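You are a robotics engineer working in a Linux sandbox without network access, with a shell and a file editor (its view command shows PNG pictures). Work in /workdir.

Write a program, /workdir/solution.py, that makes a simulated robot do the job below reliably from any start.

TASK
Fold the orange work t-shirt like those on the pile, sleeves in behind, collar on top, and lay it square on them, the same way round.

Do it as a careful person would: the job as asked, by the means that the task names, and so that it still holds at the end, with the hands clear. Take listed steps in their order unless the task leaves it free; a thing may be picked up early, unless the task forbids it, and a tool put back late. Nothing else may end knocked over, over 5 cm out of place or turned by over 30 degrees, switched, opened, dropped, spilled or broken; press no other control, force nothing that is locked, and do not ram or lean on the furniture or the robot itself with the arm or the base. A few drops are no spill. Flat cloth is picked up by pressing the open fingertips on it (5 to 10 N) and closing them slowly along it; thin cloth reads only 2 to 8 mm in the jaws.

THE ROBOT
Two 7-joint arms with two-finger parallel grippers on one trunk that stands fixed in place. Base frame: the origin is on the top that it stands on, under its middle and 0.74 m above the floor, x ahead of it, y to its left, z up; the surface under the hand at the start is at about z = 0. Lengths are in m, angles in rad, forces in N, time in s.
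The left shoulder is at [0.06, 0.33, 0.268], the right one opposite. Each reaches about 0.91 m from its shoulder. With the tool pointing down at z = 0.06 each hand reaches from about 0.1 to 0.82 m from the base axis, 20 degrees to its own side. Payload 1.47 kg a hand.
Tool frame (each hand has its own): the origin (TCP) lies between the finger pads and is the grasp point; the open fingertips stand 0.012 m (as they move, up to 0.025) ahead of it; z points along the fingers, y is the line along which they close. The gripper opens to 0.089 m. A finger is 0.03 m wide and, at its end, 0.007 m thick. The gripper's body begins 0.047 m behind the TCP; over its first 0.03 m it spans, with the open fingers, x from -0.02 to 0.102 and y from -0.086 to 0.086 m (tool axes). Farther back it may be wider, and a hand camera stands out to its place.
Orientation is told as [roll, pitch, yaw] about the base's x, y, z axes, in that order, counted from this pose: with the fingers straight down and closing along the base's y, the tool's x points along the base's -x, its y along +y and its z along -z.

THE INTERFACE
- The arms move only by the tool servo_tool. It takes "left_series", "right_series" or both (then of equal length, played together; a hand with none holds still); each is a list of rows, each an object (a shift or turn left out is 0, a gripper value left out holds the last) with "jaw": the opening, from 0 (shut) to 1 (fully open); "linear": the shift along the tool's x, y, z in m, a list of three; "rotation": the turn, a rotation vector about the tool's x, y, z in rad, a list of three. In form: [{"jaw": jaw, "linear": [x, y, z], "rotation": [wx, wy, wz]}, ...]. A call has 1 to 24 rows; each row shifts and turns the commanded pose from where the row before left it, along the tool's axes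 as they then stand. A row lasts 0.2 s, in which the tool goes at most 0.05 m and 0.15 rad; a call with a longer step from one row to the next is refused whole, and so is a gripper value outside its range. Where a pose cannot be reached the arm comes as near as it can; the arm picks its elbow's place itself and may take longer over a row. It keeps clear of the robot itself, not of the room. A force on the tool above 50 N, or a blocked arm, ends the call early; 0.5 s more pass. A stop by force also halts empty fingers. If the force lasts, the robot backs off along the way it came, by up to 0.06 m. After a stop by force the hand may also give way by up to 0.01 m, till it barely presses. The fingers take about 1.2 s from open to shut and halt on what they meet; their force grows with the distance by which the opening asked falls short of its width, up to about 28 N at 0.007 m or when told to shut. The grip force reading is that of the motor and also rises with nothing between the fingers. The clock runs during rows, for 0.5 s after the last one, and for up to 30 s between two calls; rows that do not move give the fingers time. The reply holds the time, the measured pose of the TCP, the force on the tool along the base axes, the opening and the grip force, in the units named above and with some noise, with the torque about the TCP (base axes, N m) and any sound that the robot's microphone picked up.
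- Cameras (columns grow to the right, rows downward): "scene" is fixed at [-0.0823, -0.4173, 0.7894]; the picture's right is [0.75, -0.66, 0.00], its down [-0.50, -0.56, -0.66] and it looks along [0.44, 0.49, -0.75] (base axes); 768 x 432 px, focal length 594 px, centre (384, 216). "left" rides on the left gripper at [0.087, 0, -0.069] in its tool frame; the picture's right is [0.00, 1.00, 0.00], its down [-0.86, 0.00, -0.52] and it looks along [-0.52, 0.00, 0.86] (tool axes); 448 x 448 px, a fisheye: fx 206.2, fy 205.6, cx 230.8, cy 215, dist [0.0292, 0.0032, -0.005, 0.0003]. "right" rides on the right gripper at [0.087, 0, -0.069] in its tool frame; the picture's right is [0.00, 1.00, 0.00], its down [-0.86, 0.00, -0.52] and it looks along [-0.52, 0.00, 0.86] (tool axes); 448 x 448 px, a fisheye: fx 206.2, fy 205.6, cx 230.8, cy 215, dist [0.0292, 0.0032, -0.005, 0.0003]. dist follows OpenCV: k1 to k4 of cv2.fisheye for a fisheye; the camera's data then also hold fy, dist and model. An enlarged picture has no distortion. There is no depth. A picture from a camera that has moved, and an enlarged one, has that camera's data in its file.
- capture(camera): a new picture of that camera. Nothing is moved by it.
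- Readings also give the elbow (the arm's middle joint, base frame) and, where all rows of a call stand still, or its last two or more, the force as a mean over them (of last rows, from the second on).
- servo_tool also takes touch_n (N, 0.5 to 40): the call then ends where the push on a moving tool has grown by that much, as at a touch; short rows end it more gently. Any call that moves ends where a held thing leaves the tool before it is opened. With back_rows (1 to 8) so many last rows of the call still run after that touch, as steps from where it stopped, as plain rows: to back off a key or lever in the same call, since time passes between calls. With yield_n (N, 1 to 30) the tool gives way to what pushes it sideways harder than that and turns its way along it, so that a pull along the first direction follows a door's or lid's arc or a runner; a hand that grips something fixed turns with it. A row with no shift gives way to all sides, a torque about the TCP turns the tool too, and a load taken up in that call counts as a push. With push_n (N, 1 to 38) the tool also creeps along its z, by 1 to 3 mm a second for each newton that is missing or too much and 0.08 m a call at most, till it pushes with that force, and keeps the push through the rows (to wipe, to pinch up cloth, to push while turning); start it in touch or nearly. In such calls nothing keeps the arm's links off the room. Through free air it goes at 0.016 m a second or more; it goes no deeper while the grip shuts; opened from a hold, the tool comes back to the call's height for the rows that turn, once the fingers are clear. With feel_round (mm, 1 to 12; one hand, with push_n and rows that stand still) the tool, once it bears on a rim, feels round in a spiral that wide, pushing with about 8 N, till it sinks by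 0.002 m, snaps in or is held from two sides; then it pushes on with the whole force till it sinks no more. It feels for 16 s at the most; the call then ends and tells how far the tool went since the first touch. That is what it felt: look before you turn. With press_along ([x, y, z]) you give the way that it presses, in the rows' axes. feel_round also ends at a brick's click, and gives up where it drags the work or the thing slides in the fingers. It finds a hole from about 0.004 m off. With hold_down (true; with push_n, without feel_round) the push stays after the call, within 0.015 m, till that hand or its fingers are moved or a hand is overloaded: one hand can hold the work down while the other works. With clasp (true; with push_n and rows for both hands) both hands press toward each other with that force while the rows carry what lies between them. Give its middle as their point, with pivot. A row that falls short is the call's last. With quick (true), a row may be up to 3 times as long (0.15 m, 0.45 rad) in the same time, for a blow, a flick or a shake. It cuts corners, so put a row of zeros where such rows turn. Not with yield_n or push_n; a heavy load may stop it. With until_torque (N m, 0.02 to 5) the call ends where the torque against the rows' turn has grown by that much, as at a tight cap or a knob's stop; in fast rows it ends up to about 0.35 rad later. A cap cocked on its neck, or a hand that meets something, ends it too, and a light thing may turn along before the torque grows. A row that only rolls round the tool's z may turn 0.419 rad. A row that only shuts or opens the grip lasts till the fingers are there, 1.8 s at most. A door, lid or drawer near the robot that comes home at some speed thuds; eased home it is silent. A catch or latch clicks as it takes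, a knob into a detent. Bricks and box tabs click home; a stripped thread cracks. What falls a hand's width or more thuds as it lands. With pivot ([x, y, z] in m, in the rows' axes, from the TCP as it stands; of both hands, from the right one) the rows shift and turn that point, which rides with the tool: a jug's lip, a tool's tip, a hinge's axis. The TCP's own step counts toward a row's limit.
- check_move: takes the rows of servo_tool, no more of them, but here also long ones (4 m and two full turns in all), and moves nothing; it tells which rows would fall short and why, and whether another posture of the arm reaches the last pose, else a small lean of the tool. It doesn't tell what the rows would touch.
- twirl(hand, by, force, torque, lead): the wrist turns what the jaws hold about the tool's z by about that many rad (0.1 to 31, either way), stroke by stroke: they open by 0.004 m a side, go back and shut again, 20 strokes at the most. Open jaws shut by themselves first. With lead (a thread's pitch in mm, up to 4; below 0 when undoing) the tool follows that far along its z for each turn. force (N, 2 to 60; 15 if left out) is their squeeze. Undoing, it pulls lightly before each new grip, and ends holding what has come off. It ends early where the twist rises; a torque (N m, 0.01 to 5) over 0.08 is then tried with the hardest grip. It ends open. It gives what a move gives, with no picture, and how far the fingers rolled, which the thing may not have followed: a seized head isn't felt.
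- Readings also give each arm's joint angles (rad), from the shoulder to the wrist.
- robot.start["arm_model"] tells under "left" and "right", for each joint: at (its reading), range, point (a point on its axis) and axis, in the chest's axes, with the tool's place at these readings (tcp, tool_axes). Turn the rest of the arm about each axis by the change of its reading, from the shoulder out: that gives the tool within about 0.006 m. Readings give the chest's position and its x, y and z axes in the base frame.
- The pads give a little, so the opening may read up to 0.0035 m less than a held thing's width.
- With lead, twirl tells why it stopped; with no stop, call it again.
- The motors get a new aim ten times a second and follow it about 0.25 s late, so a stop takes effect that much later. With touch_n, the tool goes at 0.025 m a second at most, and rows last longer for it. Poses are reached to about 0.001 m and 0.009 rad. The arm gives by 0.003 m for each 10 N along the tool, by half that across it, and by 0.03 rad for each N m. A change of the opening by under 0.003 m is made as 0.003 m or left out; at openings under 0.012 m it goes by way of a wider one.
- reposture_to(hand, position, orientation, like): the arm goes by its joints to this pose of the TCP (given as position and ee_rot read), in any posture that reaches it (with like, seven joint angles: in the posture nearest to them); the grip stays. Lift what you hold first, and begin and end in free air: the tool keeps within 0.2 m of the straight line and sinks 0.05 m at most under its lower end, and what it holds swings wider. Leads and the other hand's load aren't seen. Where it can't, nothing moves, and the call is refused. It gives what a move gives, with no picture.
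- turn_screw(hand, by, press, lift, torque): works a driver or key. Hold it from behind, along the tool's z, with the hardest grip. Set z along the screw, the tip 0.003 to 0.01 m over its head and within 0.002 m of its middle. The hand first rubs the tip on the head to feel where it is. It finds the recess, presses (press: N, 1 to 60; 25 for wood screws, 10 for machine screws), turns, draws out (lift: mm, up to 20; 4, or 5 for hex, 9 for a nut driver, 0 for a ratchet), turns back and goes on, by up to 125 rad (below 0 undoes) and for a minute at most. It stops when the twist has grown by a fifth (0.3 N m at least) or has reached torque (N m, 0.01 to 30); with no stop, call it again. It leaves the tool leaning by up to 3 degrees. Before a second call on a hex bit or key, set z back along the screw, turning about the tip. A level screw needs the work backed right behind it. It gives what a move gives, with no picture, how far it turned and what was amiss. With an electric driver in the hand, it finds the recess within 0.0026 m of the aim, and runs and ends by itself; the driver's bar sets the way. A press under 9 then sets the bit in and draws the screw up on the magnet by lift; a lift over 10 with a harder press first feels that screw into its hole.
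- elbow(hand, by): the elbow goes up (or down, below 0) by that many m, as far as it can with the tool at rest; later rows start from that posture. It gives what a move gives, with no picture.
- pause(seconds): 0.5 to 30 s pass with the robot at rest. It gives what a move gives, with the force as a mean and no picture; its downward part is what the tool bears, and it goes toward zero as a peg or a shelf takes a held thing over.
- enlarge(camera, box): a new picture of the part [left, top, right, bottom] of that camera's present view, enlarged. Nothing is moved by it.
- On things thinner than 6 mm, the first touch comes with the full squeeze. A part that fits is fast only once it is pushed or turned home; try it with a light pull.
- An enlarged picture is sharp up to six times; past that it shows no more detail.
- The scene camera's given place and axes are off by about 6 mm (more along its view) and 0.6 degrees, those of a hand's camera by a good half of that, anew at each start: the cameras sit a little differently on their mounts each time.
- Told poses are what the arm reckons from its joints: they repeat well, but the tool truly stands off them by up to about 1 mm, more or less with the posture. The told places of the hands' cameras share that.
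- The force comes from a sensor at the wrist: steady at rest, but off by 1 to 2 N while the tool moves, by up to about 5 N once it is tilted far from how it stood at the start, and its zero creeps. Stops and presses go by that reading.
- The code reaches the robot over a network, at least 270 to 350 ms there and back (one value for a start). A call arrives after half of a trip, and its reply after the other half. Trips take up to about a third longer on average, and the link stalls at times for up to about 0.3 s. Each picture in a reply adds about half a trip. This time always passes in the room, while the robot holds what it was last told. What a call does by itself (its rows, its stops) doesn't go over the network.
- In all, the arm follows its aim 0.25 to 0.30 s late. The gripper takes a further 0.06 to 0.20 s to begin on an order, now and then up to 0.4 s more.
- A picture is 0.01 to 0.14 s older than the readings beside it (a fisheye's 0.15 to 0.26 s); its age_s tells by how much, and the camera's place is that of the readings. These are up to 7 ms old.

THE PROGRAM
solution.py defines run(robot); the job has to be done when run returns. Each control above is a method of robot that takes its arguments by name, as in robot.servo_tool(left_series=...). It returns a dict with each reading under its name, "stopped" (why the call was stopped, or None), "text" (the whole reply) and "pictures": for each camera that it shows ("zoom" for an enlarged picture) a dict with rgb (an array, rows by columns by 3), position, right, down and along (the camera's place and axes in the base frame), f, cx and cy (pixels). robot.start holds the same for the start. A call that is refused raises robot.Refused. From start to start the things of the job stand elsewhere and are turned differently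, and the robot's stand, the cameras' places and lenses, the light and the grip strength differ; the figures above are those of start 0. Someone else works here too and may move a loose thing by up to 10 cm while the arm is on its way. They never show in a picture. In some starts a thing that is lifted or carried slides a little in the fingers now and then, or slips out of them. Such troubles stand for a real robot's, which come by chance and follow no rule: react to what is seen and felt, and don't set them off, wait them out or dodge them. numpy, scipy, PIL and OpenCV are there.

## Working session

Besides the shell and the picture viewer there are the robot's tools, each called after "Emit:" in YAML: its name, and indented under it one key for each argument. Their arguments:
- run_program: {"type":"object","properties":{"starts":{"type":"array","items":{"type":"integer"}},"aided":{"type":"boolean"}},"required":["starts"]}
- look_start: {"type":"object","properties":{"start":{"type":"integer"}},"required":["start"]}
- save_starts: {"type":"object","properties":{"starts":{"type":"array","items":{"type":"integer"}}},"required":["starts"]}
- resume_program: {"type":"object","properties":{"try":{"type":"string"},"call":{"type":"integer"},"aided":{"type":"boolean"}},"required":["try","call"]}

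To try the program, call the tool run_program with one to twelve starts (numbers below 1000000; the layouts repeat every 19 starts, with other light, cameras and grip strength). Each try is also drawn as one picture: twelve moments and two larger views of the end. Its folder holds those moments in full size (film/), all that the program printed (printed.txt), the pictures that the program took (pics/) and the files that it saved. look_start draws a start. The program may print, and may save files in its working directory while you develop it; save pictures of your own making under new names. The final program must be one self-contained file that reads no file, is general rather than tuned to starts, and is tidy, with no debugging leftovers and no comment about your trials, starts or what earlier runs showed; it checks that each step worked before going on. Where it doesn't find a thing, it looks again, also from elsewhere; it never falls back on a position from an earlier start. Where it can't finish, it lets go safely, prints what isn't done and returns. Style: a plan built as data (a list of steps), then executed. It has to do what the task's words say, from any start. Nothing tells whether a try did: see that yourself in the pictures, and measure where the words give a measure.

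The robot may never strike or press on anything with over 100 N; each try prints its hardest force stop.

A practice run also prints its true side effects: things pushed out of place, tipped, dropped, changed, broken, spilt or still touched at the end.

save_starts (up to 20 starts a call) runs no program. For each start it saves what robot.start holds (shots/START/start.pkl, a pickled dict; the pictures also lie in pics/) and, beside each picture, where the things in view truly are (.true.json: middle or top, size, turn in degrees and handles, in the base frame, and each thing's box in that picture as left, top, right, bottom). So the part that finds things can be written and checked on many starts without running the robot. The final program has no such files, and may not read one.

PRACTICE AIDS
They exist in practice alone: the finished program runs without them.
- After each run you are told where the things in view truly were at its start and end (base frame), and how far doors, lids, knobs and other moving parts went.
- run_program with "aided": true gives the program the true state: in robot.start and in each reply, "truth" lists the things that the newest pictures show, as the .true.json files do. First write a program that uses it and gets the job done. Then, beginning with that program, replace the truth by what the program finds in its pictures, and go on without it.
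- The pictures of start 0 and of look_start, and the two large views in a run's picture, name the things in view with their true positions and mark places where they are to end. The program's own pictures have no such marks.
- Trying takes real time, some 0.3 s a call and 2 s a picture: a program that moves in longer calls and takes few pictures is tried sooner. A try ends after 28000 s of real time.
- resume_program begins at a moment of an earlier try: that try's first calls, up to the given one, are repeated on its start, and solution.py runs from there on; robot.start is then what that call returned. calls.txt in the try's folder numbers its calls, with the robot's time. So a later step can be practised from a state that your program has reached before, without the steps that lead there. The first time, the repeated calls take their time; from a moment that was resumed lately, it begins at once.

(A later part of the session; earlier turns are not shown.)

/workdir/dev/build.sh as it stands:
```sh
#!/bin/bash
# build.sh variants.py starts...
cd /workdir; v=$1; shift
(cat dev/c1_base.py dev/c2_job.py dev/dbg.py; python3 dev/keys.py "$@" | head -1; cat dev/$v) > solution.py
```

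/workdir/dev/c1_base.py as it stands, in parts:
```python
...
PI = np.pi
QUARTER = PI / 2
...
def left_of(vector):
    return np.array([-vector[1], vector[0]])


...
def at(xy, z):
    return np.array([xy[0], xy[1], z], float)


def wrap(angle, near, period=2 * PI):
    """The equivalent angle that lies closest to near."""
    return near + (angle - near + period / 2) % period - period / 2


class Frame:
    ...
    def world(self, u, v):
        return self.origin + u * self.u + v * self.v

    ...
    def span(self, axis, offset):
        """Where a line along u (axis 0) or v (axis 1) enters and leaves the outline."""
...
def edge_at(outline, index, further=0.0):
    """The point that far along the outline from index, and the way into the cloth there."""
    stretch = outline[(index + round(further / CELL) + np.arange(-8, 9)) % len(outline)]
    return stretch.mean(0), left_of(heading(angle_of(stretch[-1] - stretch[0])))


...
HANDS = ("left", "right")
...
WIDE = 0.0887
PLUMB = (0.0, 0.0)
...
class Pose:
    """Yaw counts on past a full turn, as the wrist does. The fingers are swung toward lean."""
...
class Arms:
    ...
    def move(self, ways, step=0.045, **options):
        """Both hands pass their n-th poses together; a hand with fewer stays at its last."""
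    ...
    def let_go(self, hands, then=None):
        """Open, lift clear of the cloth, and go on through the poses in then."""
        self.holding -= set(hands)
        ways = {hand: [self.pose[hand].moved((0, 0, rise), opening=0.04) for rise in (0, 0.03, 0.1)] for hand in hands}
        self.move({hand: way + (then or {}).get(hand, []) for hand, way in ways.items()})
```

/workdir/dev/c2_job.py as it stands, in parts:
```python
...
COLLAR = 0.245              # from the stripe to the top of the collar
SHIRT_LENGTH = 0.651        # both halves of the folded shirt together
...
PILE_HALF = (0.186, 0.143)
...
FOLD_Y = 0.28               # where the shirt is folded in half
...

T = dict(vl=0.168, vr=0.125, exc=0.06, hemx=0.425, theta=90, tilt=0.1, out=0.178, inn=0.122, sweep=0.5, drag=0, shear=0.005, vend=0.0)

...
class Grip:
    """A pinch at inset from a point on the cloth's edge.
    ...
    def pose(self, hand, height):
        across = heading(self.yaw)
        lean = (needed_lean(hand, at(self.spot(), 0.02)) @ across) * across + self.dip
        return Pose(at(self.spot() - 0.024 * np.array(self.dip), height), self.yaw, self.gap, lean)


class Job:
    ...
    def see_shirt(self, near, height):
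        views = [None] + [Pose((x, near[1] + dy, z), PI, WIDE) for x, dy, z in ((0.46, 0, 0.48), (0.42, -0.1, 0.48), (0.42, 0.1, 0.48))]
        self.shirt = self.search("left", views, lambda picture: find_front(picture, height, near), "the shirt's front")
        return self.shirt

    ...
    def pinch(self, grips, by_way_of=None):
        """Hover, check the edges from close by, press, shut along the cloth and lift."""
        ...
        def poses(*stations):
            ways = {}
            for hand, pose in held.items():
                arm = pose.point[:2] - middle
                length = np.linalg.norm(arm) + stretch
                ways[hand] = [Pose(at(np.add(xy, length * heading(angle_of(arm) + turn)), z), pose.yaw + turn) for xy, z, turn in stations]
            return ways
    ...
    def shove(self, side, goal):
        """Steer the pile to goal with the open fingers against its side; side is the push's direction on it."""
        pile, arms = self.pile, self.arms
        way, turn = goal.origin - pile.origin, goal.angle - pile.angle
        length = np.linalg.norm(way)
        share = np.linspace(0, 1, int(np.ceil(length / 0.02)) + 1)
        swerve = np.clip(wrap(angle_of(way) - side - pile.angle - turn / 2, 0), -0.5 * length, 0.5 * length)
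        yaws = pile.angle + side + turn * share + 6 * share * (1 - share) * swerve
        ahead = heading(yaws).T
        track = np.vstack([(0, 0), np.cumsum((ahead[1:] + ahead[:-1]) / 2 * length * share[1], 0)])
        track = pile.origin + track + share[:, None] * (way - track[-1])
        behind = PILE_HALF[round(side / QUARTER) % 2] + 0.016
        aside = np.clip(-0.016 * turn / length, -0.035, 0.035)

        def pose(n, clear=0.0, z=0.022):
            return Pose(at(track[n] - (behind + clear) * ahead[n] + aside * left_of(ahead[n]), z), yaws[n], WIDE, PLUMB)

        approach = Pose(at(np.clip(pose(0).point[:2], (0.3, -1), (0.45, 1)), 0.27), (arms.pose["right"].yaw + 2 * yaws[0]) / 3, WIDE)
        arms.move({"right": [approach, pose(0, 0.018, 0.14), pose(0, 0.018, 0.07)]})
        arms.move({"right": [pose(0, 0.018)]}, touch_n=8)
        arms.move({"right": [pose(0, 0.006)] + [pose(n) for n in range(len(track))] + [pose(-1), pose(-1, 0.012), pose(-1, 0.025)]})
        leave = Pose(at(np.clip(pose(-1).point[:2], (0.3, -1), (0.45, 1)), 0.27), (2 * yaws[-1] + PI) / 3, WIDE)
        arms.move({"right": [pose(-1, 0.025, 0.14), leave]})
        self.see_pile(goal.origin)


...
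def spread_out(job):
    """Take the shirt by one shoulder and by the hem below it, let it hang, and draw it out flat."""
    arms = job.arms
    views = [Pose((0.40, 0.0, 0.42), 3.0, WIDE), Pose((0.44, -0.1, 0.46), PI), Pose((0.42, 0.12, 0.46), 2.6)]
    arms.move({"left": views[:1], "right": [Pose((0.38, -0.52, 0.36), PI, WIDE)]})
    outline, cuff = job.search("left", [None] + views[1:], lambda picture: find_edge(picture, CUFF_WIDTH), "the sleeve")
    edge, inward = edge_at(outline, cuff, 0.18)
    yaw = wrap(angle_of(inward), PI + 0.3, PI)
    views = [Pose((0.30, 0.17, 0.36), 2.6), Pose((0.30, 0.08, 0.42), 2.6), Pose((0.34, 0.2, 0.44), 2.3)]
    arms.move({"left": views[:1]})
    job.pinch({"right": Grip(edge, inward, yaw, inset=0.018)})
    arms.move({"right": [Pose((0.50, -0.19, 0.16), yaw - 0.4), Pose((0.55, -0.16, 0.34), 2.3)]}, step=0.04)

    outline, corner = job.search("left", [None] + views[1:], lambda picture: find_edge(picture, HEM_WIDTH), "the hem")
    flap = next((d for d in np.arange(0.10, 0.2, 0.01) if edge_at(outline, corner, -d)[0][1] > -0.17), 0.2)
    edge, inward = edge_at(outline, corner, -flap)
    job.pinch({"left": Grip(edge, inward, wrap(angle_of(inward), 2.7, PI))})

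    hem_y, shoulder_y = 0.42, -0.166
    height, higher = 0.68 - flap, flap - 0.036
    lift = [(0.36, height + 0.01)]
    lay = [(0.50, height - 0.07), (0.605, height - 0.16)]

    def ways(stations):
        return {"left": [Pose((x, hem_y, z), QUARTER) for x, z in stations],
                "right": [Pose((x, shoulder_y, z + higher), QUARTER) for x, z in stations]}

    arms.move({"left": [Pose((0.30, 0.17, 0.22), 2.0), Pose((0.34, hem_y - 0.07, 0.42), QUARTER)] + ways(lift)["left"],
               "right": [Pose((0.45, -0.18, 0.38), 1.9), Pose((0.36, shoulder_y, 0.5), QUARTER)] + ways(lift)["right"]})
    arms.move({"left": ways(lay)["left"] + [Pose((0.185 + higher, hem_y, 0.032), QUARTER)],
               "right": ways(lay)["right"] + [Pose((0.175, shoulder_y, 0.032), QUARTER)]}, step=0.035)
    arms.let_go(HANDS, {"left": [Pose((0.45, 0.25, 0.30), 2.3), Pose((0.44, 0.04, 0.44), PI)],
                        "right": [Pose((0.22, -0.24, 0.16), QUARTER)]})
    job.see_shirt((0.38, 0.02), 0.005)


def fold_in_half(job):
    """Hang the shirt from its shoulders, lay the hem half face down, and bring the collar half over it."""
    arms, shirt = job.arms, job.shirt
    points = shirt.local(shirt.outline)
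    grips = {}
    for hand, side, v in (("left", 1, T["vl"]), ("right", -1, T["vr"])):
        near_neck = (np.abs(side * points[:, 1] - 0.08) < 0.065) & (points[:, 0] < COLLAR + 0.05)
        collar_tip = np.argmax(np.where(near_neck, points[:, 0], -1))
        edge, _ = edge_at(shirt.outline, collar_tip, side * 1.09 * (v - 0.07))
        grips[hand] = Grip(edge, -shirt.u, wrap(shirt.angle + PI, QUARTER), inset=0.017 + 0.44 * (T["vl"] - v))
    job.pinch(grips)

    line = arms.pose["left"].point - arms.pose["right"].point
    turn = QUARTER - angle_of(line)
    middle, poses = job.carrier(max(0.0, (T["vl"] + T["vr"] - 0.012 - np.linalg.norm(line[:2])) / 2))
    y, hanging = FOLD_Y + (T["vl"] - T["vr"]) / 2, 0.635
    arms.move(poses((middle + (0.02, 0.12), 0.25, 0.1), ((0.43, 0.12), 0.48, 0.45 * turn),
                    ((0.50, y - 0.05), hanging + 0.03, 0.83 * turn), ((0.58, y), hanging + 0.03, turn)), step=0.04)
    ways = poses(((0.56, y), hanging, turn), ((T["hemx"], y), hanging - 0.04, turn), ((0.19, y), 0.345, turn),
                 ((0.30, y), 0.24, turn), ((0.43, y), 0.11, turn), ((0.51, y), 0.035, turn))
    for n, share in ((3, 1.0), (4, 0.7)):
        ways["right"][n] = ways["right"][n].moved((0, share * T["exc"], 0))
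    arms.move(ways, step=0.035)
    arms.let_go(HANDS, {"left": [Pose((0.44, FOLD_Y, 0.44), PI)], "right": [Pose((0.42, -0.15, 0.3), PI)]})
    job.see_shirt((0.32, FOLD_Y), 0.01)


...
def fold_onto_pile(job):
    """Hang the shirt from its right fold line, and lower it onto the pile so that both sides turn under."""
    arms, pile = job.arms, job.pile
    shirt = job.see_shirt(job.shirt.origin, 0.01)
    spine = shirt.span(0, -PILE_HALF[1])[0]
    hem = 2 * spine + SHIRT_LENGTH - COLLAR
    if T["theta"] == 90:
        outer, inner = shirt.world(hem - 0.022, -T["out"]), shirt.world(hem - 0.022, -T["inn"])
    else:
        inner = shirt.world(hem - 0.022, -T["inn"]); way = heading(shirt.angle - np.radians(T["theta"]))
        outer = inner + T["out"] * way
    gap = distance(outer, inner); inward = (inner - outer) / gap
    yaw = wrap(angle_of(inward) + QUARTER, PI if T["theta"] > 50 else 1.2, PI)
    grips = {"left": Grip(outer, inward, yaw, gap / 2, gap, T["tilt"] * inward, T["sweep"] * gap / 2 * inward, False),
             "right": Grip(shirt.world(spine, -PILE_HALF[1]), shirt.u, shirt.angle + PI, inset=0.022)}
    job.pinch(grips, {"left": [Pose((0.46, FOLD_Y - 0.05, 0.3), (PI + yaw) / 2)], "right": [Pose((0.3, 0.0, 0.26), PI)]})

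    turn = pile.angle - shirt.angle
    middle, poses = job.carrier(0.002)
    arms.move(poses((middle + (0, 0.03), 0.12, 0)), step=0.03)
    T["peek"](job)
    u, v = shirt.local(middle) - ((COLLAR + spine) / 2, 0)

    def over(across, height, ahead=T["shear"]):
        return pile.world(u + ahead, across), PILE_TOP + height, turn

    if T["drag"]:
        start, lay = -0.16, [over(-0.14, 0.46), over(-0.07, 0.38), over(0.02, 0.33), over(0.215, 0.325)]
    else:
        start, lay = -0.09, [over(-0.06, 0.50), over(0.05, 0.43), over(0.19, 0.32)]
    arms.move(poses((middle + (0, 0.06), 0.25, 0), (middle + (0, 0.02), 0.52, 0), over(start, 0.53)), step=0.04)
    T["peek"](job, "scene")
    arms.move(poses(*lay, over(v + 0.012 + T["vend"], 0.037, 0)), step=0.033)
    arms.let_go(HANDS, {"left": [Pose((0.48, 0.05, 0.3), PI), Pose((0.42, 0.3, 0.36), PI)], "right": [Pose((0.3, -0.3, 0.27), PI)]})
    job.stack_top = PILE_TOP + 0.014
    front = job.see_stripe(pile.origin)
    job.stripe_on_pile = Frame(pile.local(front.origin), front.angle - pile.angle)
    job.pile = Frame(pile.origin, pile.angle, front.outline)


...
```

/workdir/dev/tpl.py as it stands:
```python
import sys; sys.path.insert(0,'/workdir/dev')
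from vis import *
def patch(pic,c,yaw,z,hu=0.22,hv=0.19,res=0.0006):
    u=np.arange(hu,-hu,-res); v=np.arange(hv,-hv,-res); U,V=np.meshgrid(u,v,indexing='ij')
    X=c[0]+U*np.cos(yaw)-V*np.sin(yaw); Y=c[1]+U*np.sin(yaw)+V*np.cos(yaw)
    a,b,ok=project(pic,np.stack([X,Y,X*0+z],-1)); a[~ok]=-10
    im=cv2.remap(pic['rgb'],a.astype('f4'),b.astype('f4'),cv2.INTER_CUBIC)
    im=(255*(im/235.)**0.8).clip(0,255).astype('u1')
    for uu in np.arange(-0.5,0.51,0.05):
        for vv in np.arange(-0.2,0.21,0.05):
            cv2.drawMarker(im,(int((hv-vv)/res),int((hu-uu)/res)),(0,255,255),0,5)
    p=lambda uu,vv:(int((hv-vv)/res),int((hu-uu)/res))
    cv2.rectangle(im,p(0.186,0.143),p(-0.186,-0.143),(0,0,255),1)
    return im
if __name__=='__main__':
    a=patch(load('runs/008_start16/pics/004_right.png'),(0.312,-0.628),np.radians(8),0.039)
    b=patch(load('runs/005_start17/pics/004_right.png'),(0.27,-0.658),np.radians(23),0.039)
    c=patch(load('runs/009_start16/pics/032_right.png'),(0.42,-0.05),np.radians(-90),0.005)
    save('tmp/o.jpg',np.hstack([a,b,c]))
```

```bash
cd /workdir && python3 - <<'E'
p='dev/c2_job.py'; s=open(p).read()
def rep(a,b):
    global s
    assert s.count(a)==1,a
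    s=s.replace(a,b)
rep('''T = dict(vl=0.168, vr=0.125, exc=0.06, hemx=0.425, theta=90, tilt=0.1, out=0.178, inn=0.122, sweep=0.5, drag=0, shear=0.005, vend=0.0)''',
    '''T = dict(cuff=0.18, vl=0.168, vr=0.135, twist=0.0, hemx=0.425, tilt=0.12, out=0.185, inn=0.122, sweep=0.7, spine=0.014, path=0, shear=0.005, vend=0.004)''')
rep('''        def pose(n, clear=0.0, z=0.022):
            return Pose(at(track[n] - (behind + clear) * ahead[n] + aside * left_of(ahead[n]), z), yaws[n], WIDE, PLUMB)
''','''        def pose(n, clear=0.0, z=0.0165):
            return Pose(at(track[n] - (behind + clear) * ahead[n] + aside * left_of(ahead[n]), z), yaws[n], WIDE, 0.16 * ahead[n])
''')
rep('''        arms.move({"right": [pose(0, 0.018)]}, touch_n=8)
        arms.move({"right": [pose(0, 0.006)]''','''        arms.move({"right": [pose(0, 0.018, 0.022)]}, touch_n=8)
        arms.move({"right": [pose(0, 0.016), pose(0, 0.006)]''')
rep('edge_at(outline, cuff, 0.18)','edge_at(outline, cuff, T["cuff"])')
a=s.index('    hem_y, shoulder_y = 0.42'); b=s.index('    job.see_shirt((0.38, 0.02), 0.005)')
s=s[:a]+'''    dv = T["cuff"] - 0.18
    hem_y, shoulder_y = 0.42, -0.166 - 0.4 * dv
    height, higher = 0.68 - flap, flap - 0.036 - 0.92 * dv

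    def both(x, z, lean=None):
        return {"left": [Pose((x, hem_y, z), QUARTER, lean=lean)], "right": [Pose((x, shoulder_y, z + higher), QUARTER, lean=lean)]}

    lifted, ahead, far = both(0.36, height + 0.01), both(0.50, height - 0.07), both(0.595, height - 0.16, (0.45, 0.0))
    arms.move({"left": [Pose((0.30, 0.17, 0.22), 2.0), Pose((0.34, hem_y - 0.07, 0.42), QUARTER)] + lifted["left"],
               "right": [Pose((0.45, -0.18, 0.38), 1.9), Pose((0.36, shoulder_y, 0.5), QUARTER)] + lifted["right"]})
    arms.move({"left": ahead["left"] + far["left"] + [Pose((0.141 + flap, hem_y, 0.032), QUARTER)],
               "right": ahead["right"] + far["right"] + [Pose((0.167 + 0.92 * dv, shoulder_y, 0.032), QUARTER)]}, step=0.035)
    arms.let_go(HANDS, {"left": [Pose((0.45, 0.25, 0.30), 2.3), Pose((0.44, 0.04, 0.44), PI)],
                        "right": [Pose((0.22, -0.24, 0.16), QUARTER)]})
'''+s[b:]
a=s.index('    arms.move(poses((middle + (0.02, 0.12), 0.25, 0.1)'); b=s.index('    arms.let_go(HANDS, {"left": [Pose((0.44, FOLD_Y, 0.44), PI)]')
s=s[:a]+'''
    def twisted(ways, *shares):
        ways["right"] = [replace(pose, yaw=pose.yaw + share * T["twist"]) for pose, share in zip(ways["right"], shares)]
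        return ways

    arms.move(twisted(poses((middle + (0.02, 0.12), 0.25, 0.1), ((0.43, 0.12), 0.48, 0.45 * turn),
                            ((0.50, y - 0.05), hanging + 0.03, 0.83 * turn), ((0.58, y), hanging + 0.03, turn)), 0.6, 0.6, 0.3, 0.3), step=0.04)
    arms.move(twisted(poses(((0.56, y), hanging, turn), ((T["hemx"], y), hanging - 0.04, turn), ((0.19, y), 0.345, turn)), 0.3, 0.5, 1), step=0.035)
    T["peek"](job, "right")
    arms.move(twisted(poses(((0.43, y), 0.11, turn), ((0.51, y), 0.035, turn)), 1, 0.6), step=0.035)
'''+s[b:]
a=s.index('    spine = shirt.span(0, -PILE_HALF[1])[0]'); b=s.index('    turn = pile.angle - shirt.angle')
s=s[:a]+'''    across = np.linspace(-0.1, 0.1, 5)
    slant, spine = np.polyfit(across, [shirt.span(0, v)[0] for v in across], 1)
    hem = 2 * (spine - slant * PILE_HALF[1]) + SHIRT_LENGTH - COLLAR
    corner = max(-PILE_HALF[1], shirt.span(1, spine + 0.02)[0] + 0.015)
    gap = T["out"] - T["inn"]
    yaw = wrap(shirt.angle, PI, PI)
    grips = {"left": Grip(shirt.world(hem - 0.022, -T["out"]), shirt.v, yaw, gap / 2, gap, T["tilt"] * shirt.v, T["sweep"] * gap / 2 * shirt.v, False),
             "right": Grip(shirt.world(spine + slant * corner, corner), shirt.u, yaw, inset=T["spine"] + 0.009)}
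    job.pinch(grips, {"left": [Pose((0.46, FOLD_Y - 0.05, 0.3), PI)], "right": [Pose((0.3, 0.0, 0.26), PI)]})

'''+s[b:]
a=s.index('    if T["drag"]:'); b=s.index('    arms.let_go(HANDS, {"left": [Pose((0.48, 0.05, 0.3)')
s=s[:a]+'''    arms.move(poses((middle + (0, 0.06), 0.25, 0), (middle + (0, 0.02), 0.52, 0), over(-0.085, 0.53)), step=0.04)
    T["peek"](job, "scene", "left", "right")
    low = [[over(0.04, 0.12, 0), over(-0.03, 0.06, 0)], [over(0.07, 0.115, 0), over(0.025, 0.06, 0)]][T["path"]]
    arms.move(poses(over(-0.055, 0.50), over(0.055, 0.43), over(0.198, 0.32), low[0]), step=0.033)
    T["peek"](job, "left", "right")
    arms.move(poses(low[1], over(v + T["vend"], 0.039, 0)), step=0.025)
    T["peek"](job, "left", "right")
'''+s[b:]
open(p,'w').write(s)
E
cat > dev/v16.py <<'E'
VARIANTS = [
 dict(vr=0.135, twist=0.8, path=0),
 dict(vr=0.135, twist=0.8, path=1, spine=0.005),
 dict(vr=0.135, twist=1.4, path=1),
 dict(vr=0.135, twist=1.4, path=0, spine=0.005),
 dict(vr=0.152, twist=1.1, path=0, out=0.192),
 dict(vr=0.152, twist=1.1, path=1, spine=0.005, out=0.192),
 dict(cuff=0.215, vr=0.135, twist=0.0, path=1),
 dict(cuff=0.215, vr=0.135, twist=0.0, path=0, spine=0.005),
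 dict(cuff=0.215, vr=0.135, twist=0.8, path=0),
 dict(cuff=0.215, vr=0.135, twist=0.8, path=1, spine=0.005),
 dict(cuff=0.215, vr=0.152, twist=0.8, path=1, out=0.192),
 dict(cuff=0.20, vr=0.152, twist=0.8, path=0, spine=0.005, out=0.192),
]
E
dev/build.sh v16.py 9 7 18 3 1 2 6 15 14 0 12 17 && for n in 4 10 16; do echo "--- $n"; python3 dev/mock2.py $n $((n%12)) | cut -c1-150; grep -h "PINCH" tmp/log.txt; done; sed -n '/^def fold_onto_pile/,/^def return_pile/p' dev/c2_job.py
```

```text
--- 4
variant 4 {'vr': 0.152, 'twist': 1.1, 'path': 0, 'out': 0.192}
calls 49 time 165.65 cpu 1.2738459679999998
  REACH (16, 'left') 3 ([0.57, -0.02, 0.25], np.float64(0.0), np.float64(0.652), np.float64(-0.7))
  REACH (34, 'left') 3 ([0.52, 0.14, 0.14], np.float64(0.0), np.float64(0.65), np.float64(0.6))
  REACH (35, 'left') 5 ([0.52, 0.14, 0.06], np.float64(0.0), np.float64(0.65), np.float64(0.6))
  REACH (36, 'left') 8 ([0.52, 0.14, 0.02], np.float64(0.0), np.float64(0.65), np.float64(0.6))
  REACH (37, 'left') 3 ([0.53, 0.19, 0.12], np.float64(0.0), np.float64(0.651), np.float64(0.3))
  REACH (38, 'left') 5 ([0.53, 0.2, 0.15], np.float64(0.0), np.float64(0.651), np.float64(0.3))
PINCH {'right': ([0.394, -0.166], 'fix -0.001', None)}
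PINCH {'left': ([0.171, -0.159], 'fix -0.004', None)}
PINCH {'left': ([0.548, -0.159], 'fix -0.001', [0.192, 0.158]), 'right': ([0.221, -0.162], 'fix -0.002', [0.183, -0.169])}
PINCH {'left': ([0.525, 0.142], 'fix 0.000', [0.193, -0.157]), 'right': ([0.256, 0.146], 'fix -0.003', [-0.076, -0.143])}
--- 10
variant 10 {'cuff': 0.215, 'vr': 0.152, 'twist': 0.8, 'path': 1, 'out': 0.192}
calls 55 time 180.05 cpu 1.286765672
  REACH (5, 'right') 4 ([0.53, -0.17, 0.28], np.float64(0.0), np.float64(0.653), np.float64(0.7))
  REACH (16, 'left') 3 ([0.57, -0.04, 0.25], np.float64(0.0), np.float64(0.652), np.float64(-0.7))
  REACH (50, 'right') 3 ([0.53, -0.59, 0.14], np.float64(0.0), np.float64(0.66), np.float64(-0.7))
  REACH (51, 'right') 2 ([0.53, -0.59, 0.05], np.float64(0.0), np.float64(0.66), np.float64(-0.7))
  REACH (52, 'right') 2 ([0.52, -0.59, 0.02], np.float64(0.0), np.float64(0.658), np.float64(-0.7))
PINCH {'right': ([0.374, -0.148], 'fix -0.001', None)}
PINCH {'left': ([0.177, -0.163], 'fix -0.002', None)}
PINCH {'left': ([0.548, -0.172], 'fix -0.002', [0.193, 0.157]), 'right': ([0.218, -0.18], 'fix -0.004', [0.188, -0.173])}
PINCH {'left': ([0.514, 0.157], 'fix 0.000', [0.199, -0.157]), 'right': ([0.248, 0.151], 'fix 0.002', [-0.068, -0.143])}
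--- 16
variant 4 {'vr': 0.152, 'twist': 1.1, 'path': 0, 'out': 0.192}
calls 49 time 164.04999999999998 cpu 1.2004652710000001
  REACH (34, 'left') 4 ([0.55, 0.13, 0.14], np.float64(0.0), np.float64(0.67), np.float64(0.5))
  REACH (35, 'left') 5 ([0.55, 0.13, 0.06], np.float64(0.0), np.float64(0.67), np.float64(0.6))
  REACH (36, 'left') 8 ([0.55, 0.13, 0.02], np.float64(0.0), np.float64(0.67), np.float64(0.6))
  REACH (37, 'left') 3 ([0.55, 0.19, 0.12], np.float64(0.0), np.float64(0.672), np.float64(0.3))
  REACH (38, 'left') 11 ([0.55, 0.2, 0.15], np.float64(0.0), np.float64(0.672), np.float64(0.3))
  REACH (39, 'left') 3 ([0.53, -0.1, 0.16], np.float64(0.0), np.float64(0.653), np.float64(1.0))
  REACH (40, 'left') 9 ([0.54, -0.17, 0.1], np.float64(0.0), np.float64(0.659), np.float64(1.0))
  REACH (41, 'left') 5 ([0.55, -0.27, 0.08], np.float64(0.0), np.float64(0.655), np.float64(1.1))
PINCH {'right': ([0.395, -0.183], 'fix -0.001', None)}
PINCH {'left': ([0.183, -0.117], 'fix -0.000', None)}
PINCH {'left': ([0.531, -0.159], 'fix -0.001', [0.194, 0.139]), 'right': ([0.228, -0.176], 'fix -0.002', [0.19, -0.164])}
PINCH {'left': ([0.545, 0.137], 'fix 0.000', [0.233, -0.157]), 'right': ([0.249, 0.147], 'fix -0.011', [-0.063, -0.143])}
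def fold_onto_pile(job):
    """Hang the shirt from its right fold line, and lower it onto the pile so that both sides turn under."""
    arms, pile = job.arms, job.pile
    shirt = job.see_shirt(job.shirt.origin, 0.01)
    across = np.linspace(-0.1, 0.1, 5)
    slant, spine = np.polyfit(across, [shirt.span(0, v)[0] for v in across], 1)
    hem = 2 * (spine - slant * PILE_HALF[1]) + SHIRT_LENGTH - COLLAR
    corner = max(-PILE_HALF[1], shirt.span(1, spine + 0.02)[0] + 0.015)
    gap = T["out"] - T["inn"]
    yaw = wrap(shirt.angle, PI, PI)
    grips = {"left": Grip(shirt.world(hem - 0.022, -T["out"]), shirt.v, yaw, gap / 2, gap, T["tilt"] * shirt.v, T["sweep"] * gap / 2 * shirt.v, False),
             "right": Grip(shirt.world(spine + slant * corner, corner), shirt.u, yaw, inset=T["spine"] + 0.009)}
    job.pinch(grips, {"left": [Pose((0.46, FOLD_Y - 0.05, 0.3), PI)], "right": [Pose((0.3, 0.0, 0.26), PI)]})

    turn = pile.angle - shirt.angle
    middle, poses = job.carrier(0.002)
    arms.move(poses((middle + (0, 0.03), 0.12, 0)), step=0.03)
    T["peek"](job)
    u, v = shirt.local(middle) - ((COLLAR + spine) / 2, 0)

    def over(across, height, ahead=T["shear"]):
        return pile.world(u + ahead, across), PILE_TOP + height, turn

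    arms.move(poses((middle + (0, 0.06), 0.25, 0), (middle + (0, 0.02), 0.52, 0), over(-0.085, 0.53)), step=0.04)
    T["peek"](job, "scene", "left", "right")
    low = [[over(0.04, 0.12, 0), over(-0.03, 0.06, 0)], [over(0.07, 0.115, 0), over(0.025, 0.06, 0)]][T["path"]]
    arms.move(poses(over(-0.055, 0.50), over(0.055, 0.43), over(0.198, 0.32), low[0]), step=0.033)
    T["peek"](job, "left", "right")
    arms.move(poses(low[1], over(v + T["vend"], 0.039, 0)), step=0.025)
    T["peek"](job, "left", "right")
    arms.let_go(HANDS, {"left": [Pose((0.48, 0.05, 0.3), PI), Pose((0.42, 0.3, 0.36), PI)], "right": [Pose((0.3, -0.3, 0.27), PI)]})
    job.stack_top = PILE_TOP + 0.014
    front = job.see_stripe(pile.origin)
    job.stripe_on_pile = Frame(pile.local(front.origin), front.angle - pile.angle)
    job.pile = Frame(pile.origin, pile.angle, front.outline)


def return_pile(job):
```

Emit:
run_program:
  starts: [9,7,18,3,1,2,6,15,14,0,12,17]
  aided: true

```text
start 9: the program ran to its end; ended at 215 s after 81 calls; force stops 0; side effects: none; picture: runs/016_start9/film.png
truly, at the start (base frame, m): orange work t-shirt middle [0.23, -0.151, 0.017], its own corners (two of the hem, then the upper outer ends) [[0.351, 0.115, 0.002], [0.007, -0.188, 0.002], [0.46, -0.3, 0.002], [0.224, -0.071, 0.07]], the middle of its top edge [0.28, -0.189, 0.04], 35% lying open; folded orange t-shirt middle [0.264, -0.691, 0.029], turned -84.0 degrees; folded orange t-shirt middle [0.267, -0.681, 0.009], turned -86.0 degrees
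truly, at the end (base frame, m): orange work t-shirt middle [0.251, -0.714, 0.052], its own corners (two of the hem, then the upper outer ends) [[0.351, -0.744, 0.047], [0.398, -0.819, 0.04], [0.205, -0.787, 0.067], [0.346, -0.762, 0.045]], the middle of its top edge [0.443, -0.699, 0.041], 30% lying open; folded orange t-shirt middle [0.269, -0.692, 0.029], turned -84.0 degrees; folded orange t-shirt middle [0.277, -0.686, 0.009], turned -85.0 degrees
variant 0 {'vr': 0.135, 'twist': 0.8, 'path': 0}

start 7: the program ran to its end; ended at 199 s after 78 calls; force stops 0; side effects: shirt pile was pushed out of place; picture: runs/016_start7/film.png
truly, at the start (base frame, m): orange work t-shirt middle [0.192, -0.135, 0.017], its own corners (two of the hem, then the upper outer ends) [[0.311, 0.132, 0.002], [-0.031, -0.174, 0.002], [0.423, -0.282, 0.002], [0.186, -0.055, 0.07]], the middle of its top edge [0.242, -0.172, 0.04], 35% lying open; folded orange t-shirt middle [0.229, -0.594, 0.029], turned -82.0 degrees; folded orange t-shirt middle [0.231, -0.582, 0.009], turned -85.0 degrees
truly, at the end (base frame, m): orange work t-shirt middle [0.297, -0.597, 0.05], its own corners (two of the hem, then the upper outer ends) [[0.419, -0.56, 0.041], [0.463, -0.731, 0.002], [0.305, -0.702, 0.047], [0.376, -0.619, 0.04]], the middle of its top edge [0.48, -0.561, 0.041], 31% lying open; folded orange t-shirt middle [0.307, -0.571, 0.009], turned -84.0 degrees; folded orange t-shirt middle [0.304, -0.578, 0.029], turned -82.0 degrees
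variant 1 {'vr': 0.135, 'twist': 0.8, 'path': 1, 'spine': 0.005}
Not done: slide the pile back (the right hand did not get there)

start 18: the program ran to its end; ended at 201 s after 82 calls; force stops 0; side effects: none; picture: runs/016_start18/film.png
truly, at the start (base frame, m): orange work t-shirt middle [0.218, -0.139, 0.017], its own corners (two of the hem, then the upper outer ends) [[0.374, 0.108, 0.002], [-0.008, -0.146, 0.002], [0.426, -0.318, 0.002], [0.223, -0.06, 0.07]], the middle of its top edge [0.262, -0.183, 0.04], 35% lying open; folded orange t-shirt middle [0.204, -0.596, 0.029], turned -92.0 degrees; folded orange t-shirt middle [0.21, -0.596, 0.009], turned -95.0 degrees
truly, at the end (base frame, m): orange work t-shirt middle [0.179, -0.605, 0.053], its own corners (two of the hem, then the upper outer ends) [[0.244, -0.645, 0.051], [0.292, -0.75, 0.028], [0.159, -0.62, 0.057], [0.262, -0.646, 0.04]], the middle of its top edge [0.381, -0.597, 0.041], 30% lying open; folded orange t-shirt middle [0.208, -0.594, 0.029], turned -92.0 degrees; folded orange t-shirt middle [0.218, -0.599, 0.009], turned -93.0 degrees
variant 2 {'vr': 0.135, 'twist': 1.4, 'path': 1}

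start 3: the program ran to its end; ended at 199 s after 82 calls; force stops 0; side effects: none; picture: runs/016_start3/film.png
truly, at the start (base frame, m): orange work t-shirt middle [0.227, -0.158, 0.017], its own corners (two of the hem, then the upper outer ends) [[0.46, 0.019, 0.002], [0.013, -0.084, 0.002], [0.359, -0.398, 0.002], [0.26, -0.085, 0.07]], the middle of its top edge [0.253, -0.215, 0.04], 35% lying open; folded orange t-shirt middle [0.208, -0.585, 0.029], turned -95.0 degrees; folded orange t-shirt middle [0.213, -0.588, 0.009], turned -97.0 degrees
truly, at the end (base frame, m): orange work t-shirt middle [0.2, -0.601, 0.052], its own corners (two of the hem, then the upper outer ends) [[0.342, -0.566, 0.041], [0.313, -0.691, 0.041], [0.139, -0.731, 0.052], [0.286, -0.631, 0.047]], the middle of its top edge [0.388, -0.613, 0.041], 31% lying open; folded orange t-shirt middle [0.212, -0.592, 0.029], turned -93.0 degrees
variant 3 {'vr': 0.135, 'twist': 1.4, 'path': 0, 'spine': 0.005}

start 1: the program ran to its end; ended at 205 s after 82 calls; force stops 0; side effects: none; picture: runs/016_start1/film.png
truly, at the start (base frame, m): orange work t-shirt middle [0.242, -0.158, 0.017], its own corners (two of the hem, then the upper outer ends) [[0.425, 0.069, 0.002], [0.016, -0.139, 0.002], [0.428, -0.36, 0.002], [0.256, -0.08, 0.07]], the middle of its top edge [0.281, -0.207, 0.04], 35% lying open; folded orange t-shirt middle [0.258, -0.683, 0.029], turned -94.0 degrees; folded orange t-shirt middle [0.263, -0.685, 0.009], turned -97.0 degrees
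truly, at the end (base frame, m): orange work t-shirt middle [0.243, -0.693, 0.052], its own corners (two of the hem, then the upper outer ends) [[0.371, -0.668, 0.043], [0.369, -0.827, 0.039], [0.191, -0.801, 0.062], [0.317, -0.732, 0.04]], the middle of its top edge [0.43, -0.706, 0.041], 31% lying open; folded orange t-shirt middle [0.261, -0.68, 0.029], turned -95.0 degrees
variant 4 {'vr': 0.152, 'twist': 1.1, 'path': 0, 'out': 0.192}

start 2: the program ran to its end; ended at 203 s after 82 calls; force stops 0; side effects: none; picture: runs/016_start2/film.png
truly, at the start (base frame, m): orange work t-shirt middle [0.257, -0.159, 0.017], its own corners (two of the hem, then the upper outer ends) [[0.384, 0.104, 0.002], [0.033, -0.191, 0.002], [0.483, -0.314, 0.002], [0.253, -0.079, 0.07]], the middle of its top edge [0.306, -0.198, 0.04], 35% lying open; folded orange t-shirt middle [0.212, -0.626, 0.029], turned -95.0 degrees; folded orange t-shirt middle [0.217, -0.629, 0.009], turned -98.0 degrees
truly, at the end (base frame, m): orange work t-shirt middle [0.143, -0.621, 0.046], its own corners (two of the hem, then the upper outer ends) [[0.081, -0.694, 0.041], [0.015, -0.537, 0.022], [0.24, -0.751, 0.054], [0.273, -0.687, 0.04]], the middle of its top edge [0.379, -0.645, 0.041], 34% lying open; folded orange t-shirt middle [0.215, -0.622, 0.029], turned -96.0 degrees; folded orange t-shirt middle [0.223, -0.632, 0.009], turned -96.0 degrees
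variant 5 {'vr': 0.152, 'twist': 1.1, 'path': 1, 'spine': 0.005, 'out': 0.192}

start 6: the program ran to its end; ended at 211 s after 81 calls; force stops 0; side effects: none; picture: runs/016_start6/film.png
truly, at the start (base frame, m): orange work t-shirt middle [0.247, -0.148, 0.017], its own corners (two of the hem, then the upper outer ends) [[0.32, 0.134, 0.002], [0.033, -0.224, 0.002], [0.499, -0.256, 0.002], [0.228, -0.071, 0.07]], the middle of its top edge [0.302, -0.177, 0.04], 35% lying open; folded orange t-shirt middle [0.212, -0.672, 0.029], turned -74.0 degrees; folded orange t-shirt middle [0.213, -0.666, 0.009], turned -77.0 degrees
truly, at the end (base frame, m): orange work t-shirt middle [0.199, -0.707, 0.051], its own corners (two of the hem, then the upper outer ends) [[0.298, -0.61, 0.045], [0.315, -0.787, 0.044], [0.261, -0.792, 0.062], [0.286, -0.73, 0.04]], the middle of its top edge [0.374, -0.624, 0.042], 32% lying open; folded orange t-shirt middle [0.213, -0.674, 0.029], turned -73.0 degrees
variant 6 {'cuff': 0.215, 'vr': 0.135, 'twist': 0.0, 'path': 1}

start 15: the program ran to its end; ended at 202 s after 82 calls; force stops 0; side effects: none; picture: runs/016_start15/film.png
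truly, at the start (base frame, m): orange work t-shirt middle [0.256, -0.183, 0.017], its own corners (two of the hem, then the upper outer ends) [[0.422, 0.057, 0.002], [0.029, -0.18, 0.002], [0.455, -0.371, 0.002], [0.264, -0.104, 0.07]], the middle of its top edge [0.298, -0.229, 0.04], 35% lying open; folded orange t-shirt middle [0.265, -0.651, 0.029], turned -86.0 degrees; folded orange t-shirt middle [0.268, -0.643, 0.009], turned -88.0 degrees
truly, at the end (base frame, m): orange work t-shirt middle [0.252, -0.658, 0.052], its own corners (two of the hem, then the upper outer ends) [[0.332, -0.733, 0.042], [0.407, -0.787, 0.032], [0.205, -0.769, 0.055], [0.34, -0.671, 0.04]], the middle of its top edge [0.444, -0.625, 0.041], 31% lying open; folded orange t-shirt middle [0.267, -0.65, 0.029], turned -86.0 degrees
variant 7 {'cuff': 0.215, 'vr': 0.135, 'twist': 0.0, 'path': 0, 'spine': 0.005}

start 14: the program ran to its end; ended at 204 s after 82 calls; force stops 0; side effects: none; picture: runs/016_start14/film.png
truly, at the start (base frame, m): orange work t-shirt middle [0.212, -0.154, 0.017], its own corners (two of the hem, then the upper outer ends) [[0.372, 0.09, 0.002], [-0.014, -0.157, 0.002], [0.416, -0.337, 0.002], [0.218, -0.075, 0.07]], the middle of its top edge [0.255, -0.199, 0.04], 35% lying open; folded orange t-shirt middle [0.246, -0.62, 0.029], turned -85.0 degrees; folded orange t-shirt middle [0.249, -0.611, 0.009], turned -87.0 degrees
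truly, at the end (base frame, m): orange work t-shirt middle [0.222, -0.641, 0.048], its own corners (two of the hem, then the upper outer ends) [[0.325, -0.625, 0.041], [0.392, -0.75, 0.017], [0.193, -0.754, 0.045], [0.279, -0.67, 0.04]], the middle of its top edge [0.412, -0.613, 0.041], 31% lying open; folded orange t-shirt middle [0.248, -0.615, 0.029], turned -84.0 degrees; folded orange t-shirt middle [0.256, -0.611, 0.009], turned -86.0 degrees
variant 8 {'cuff': 0.215, 'vr': 0.135, 'twist': 0.8, 'path': 0}

start 0: the program ran to its end; ended at 207 s after 82 calls; force stops 0; side effects: none; picture: runs/016_start0/film.png
truly, at the start (base frame, m): orange work t-shirt middle [0.244, -0.136, 0.017], its own corners (two of the hem, then the upper outer ends) [[0.412, 0.103, 0.002], [0.017, -0.131, 0.002], [0.442, -0.325, 0.002], [0.253, -0.057, 0.07]], the middle of its top edge [0.286, -0.182, 0.04], 35% lying open
truly, at the end (base frame, m): orange work t-shirt middle [0.255, -0.597, 0.052], its own corners (two of the hem, then the upper outer ends) [[0.366, -0.624, 0.041], [0.351, -0.772, 0.046], [0.203, -0.651, 0.061], [0.328, -0.656, 0.04]], the middle of its top edge [0.431, -0.647, 0.041], 30% lying open; folded orange t-shirt middle [0.27, -0.589, 0.029], turned -106.0 degrees; folded orange t-shirt middle [0.274, -0.587, 0.009], turned -108.0 degrees
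variant 9 {'cuff': 0.215, 'vr': 0.135, 'twist': 0.8, 'path': 1, 'spine': 0.005}

start 12: the program ran to its end; ended at 208 s after 76 calls; force stops 0; side effects: none; picture: runs/016_start12/film.png
truly, at the start (base frame, m): orange work t-shirt middle [0.254, -0.155, 0.017], its own corners (two of the hem, then the upper outer ends) [[0.328, 0.128, 0.002], [0.04, -0.229, 0.002], [0.506, -0.263, 0.002], [0.235, -0.077, 0.07]], the middle of its top edge [0.309, -0.184, 0.04], 35% lying open; folded orange t-shirt middle [0.285, -0.665, 0.029], turned -99.0 degrees; folded orange t-shirt middle [0.29, -0.663, 0.009], turned -101.0 degrees
truly, at the end (base frame, m): orange work t-shirt middle [0.269, -0.687, 0.047], its own corners (two of the hem, then the upper outer ends) [[0.35, -0.679, 0.044], [0.371, -0.797, 0.05], [0.288, -0.8, 0.05], [0.36, -0.722, 0.04]], the middle of its top edge [0.463, -0.706, 0.041], 33% lying open; folded orange t-shirt middle [0.287, -0.663, 0.029], turned -98.0 degrees; folded orange t-shirt middle [0.29, -0.671, 0.009], turned -99.0 degrees
variant 10 {'cuff': 0.215, 'vr': 0.152, 'twist': 0.8, 'path': 1, 'out': 0.192}

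start 17: the program ran to its end; ended at 218 s after 81 calls; force stops 0; side effects: none; picture: runs/016_start17/film.png
truly, at the start (base frame, m): orange work t-shirt middle [0.234, -0.155, 0.017], its own corners (two of the hem, then the upper outer ends) [[0.426, 0.065, 0.002], [0.009, -0.126, 0.002], [0.411, -0.364, 0.002], [0.251, -0.077, 0.07]], the middle of its top edge [0.27, -0.205, 0.04], 35% lying open; folded orange t-shirt middle [0.27, -0.658, 0.029], turned -67.0 degrees; folded orange t-shirt middle [0.269, -0.66, 0.009], turned -70.0 degrees
truly, at the end (base frame, m): orange work t-shirt middle [0.239, -0.685, 0.051], its own corners (two of the hem, then the upper outer ends) [[0.341, -0.643, 0.041], [0.425, -0.734, 0.041], [0.234, -0.796, 0.057], [0.32, -0.694, 0.04]], the middle of its top edge [0.42, -0.63, 0.041], 31% lying open; folded orange t-shirt middle [0.265, -0.653, 0.029], turned -71.0 degrees; folded orange t-shirt middle [0.274, -0.655, 0.009], turned -75.0 degrees
variant 11 {'cuff': 0.2, 'vr': 0.152, 'twist': 0.8, 'path': 0, 'spine': 0.005, 'out': 0.192}
```

```bash
cd /workdir; S="9 7 18 3 1 2 6 15 14 0 12 17"; python3 dev/sel.py top:0.15,0.65,0.0,0.58,0.0012 016 4 left see_shirt 1 $S; cp tmp/o.jpg tmp/o1.jpg; python3 dev/sel.py pile 016 4 right see_stripe.*fold_onto_pile -1 $S; tail -12 runs/016_start7/log.txt | cut -c1-250
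```

```text
    r [0.2997, -0.4242, 0.2719] F [-0.4, 0.8, -0.4] M [-0.12, -0.06, 0.01] w 0.0888 0.0 q [0.2, -0.87, -0.4, 2.55, -0.31, 1.43, -1.15]
== see_stripe:387/see_pile:390 t=188.4 real 2118 
    r [0.3697, -0.5824, 0.4415] F [-0.2, 0.8, -0.7] M [-0.13, -0.03, 0.0] w 0.0888 0.1 q [-0.02, -0.23, -0.55, 1.63, -0.12, 1.72, -0.57]
PIC right 13 see_stripe:387/see_pile:390 | [([0.304, -0.577, 0.029], 8.0), ([0.307, -0.57, 0.009], 6.0)] | [([[0.42, -0.559, 0.041], [0.463, -0.73, 0.002], [0.305, -0.701, 0.047], [0.377, -0.618, 0.04]], [0.481, -0.561, 0.041], 0.085)]
SEEN see_pile [0.309, -0.572] 8.5 deg box [-0.183, -0.168] [0.19, 0.139]
== shove:453/return_pile:600 t=192.9 real 2125 
    r [0.285, -0.3959, 0.0708] F [-0.4, 0.6, -0.3] M [-0.11, -0.05, 0.01] w 0.0888 0.0 q [0.24, -0.65, -0.56, 3.05, -0.75, 0.75, -1.37]
== shove:454/return_pile:600 t=195.7 real 2129 
    r [0.2849, -0.3963, 0.0236] F [0.0, 0.3, 0.2] M [-0.04, 0.02, 0.01] w 0.0888 0.0 q [0.2, -0.34, -0.6, 3.06, -0.9, 0.43, -1.25]
== shove:455/return_pile:600 t=198.9 real 2150 
    r [0.2301, -0.4285, 0.0178] F [-0.2, 0.6, -0.4] M [-0.09, -0.02, 0.0] w 0.0888 0.1 q [0.34, -0.97, -1.31, 3.16, -1.5, 1.01, -1.22]
NOTE right hand out of reach, approached as far as the arm can: row 7 (row 7: joint 4 at its end (1 is at the shoulder); short by 0.018 m and 0.035 rad)
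```

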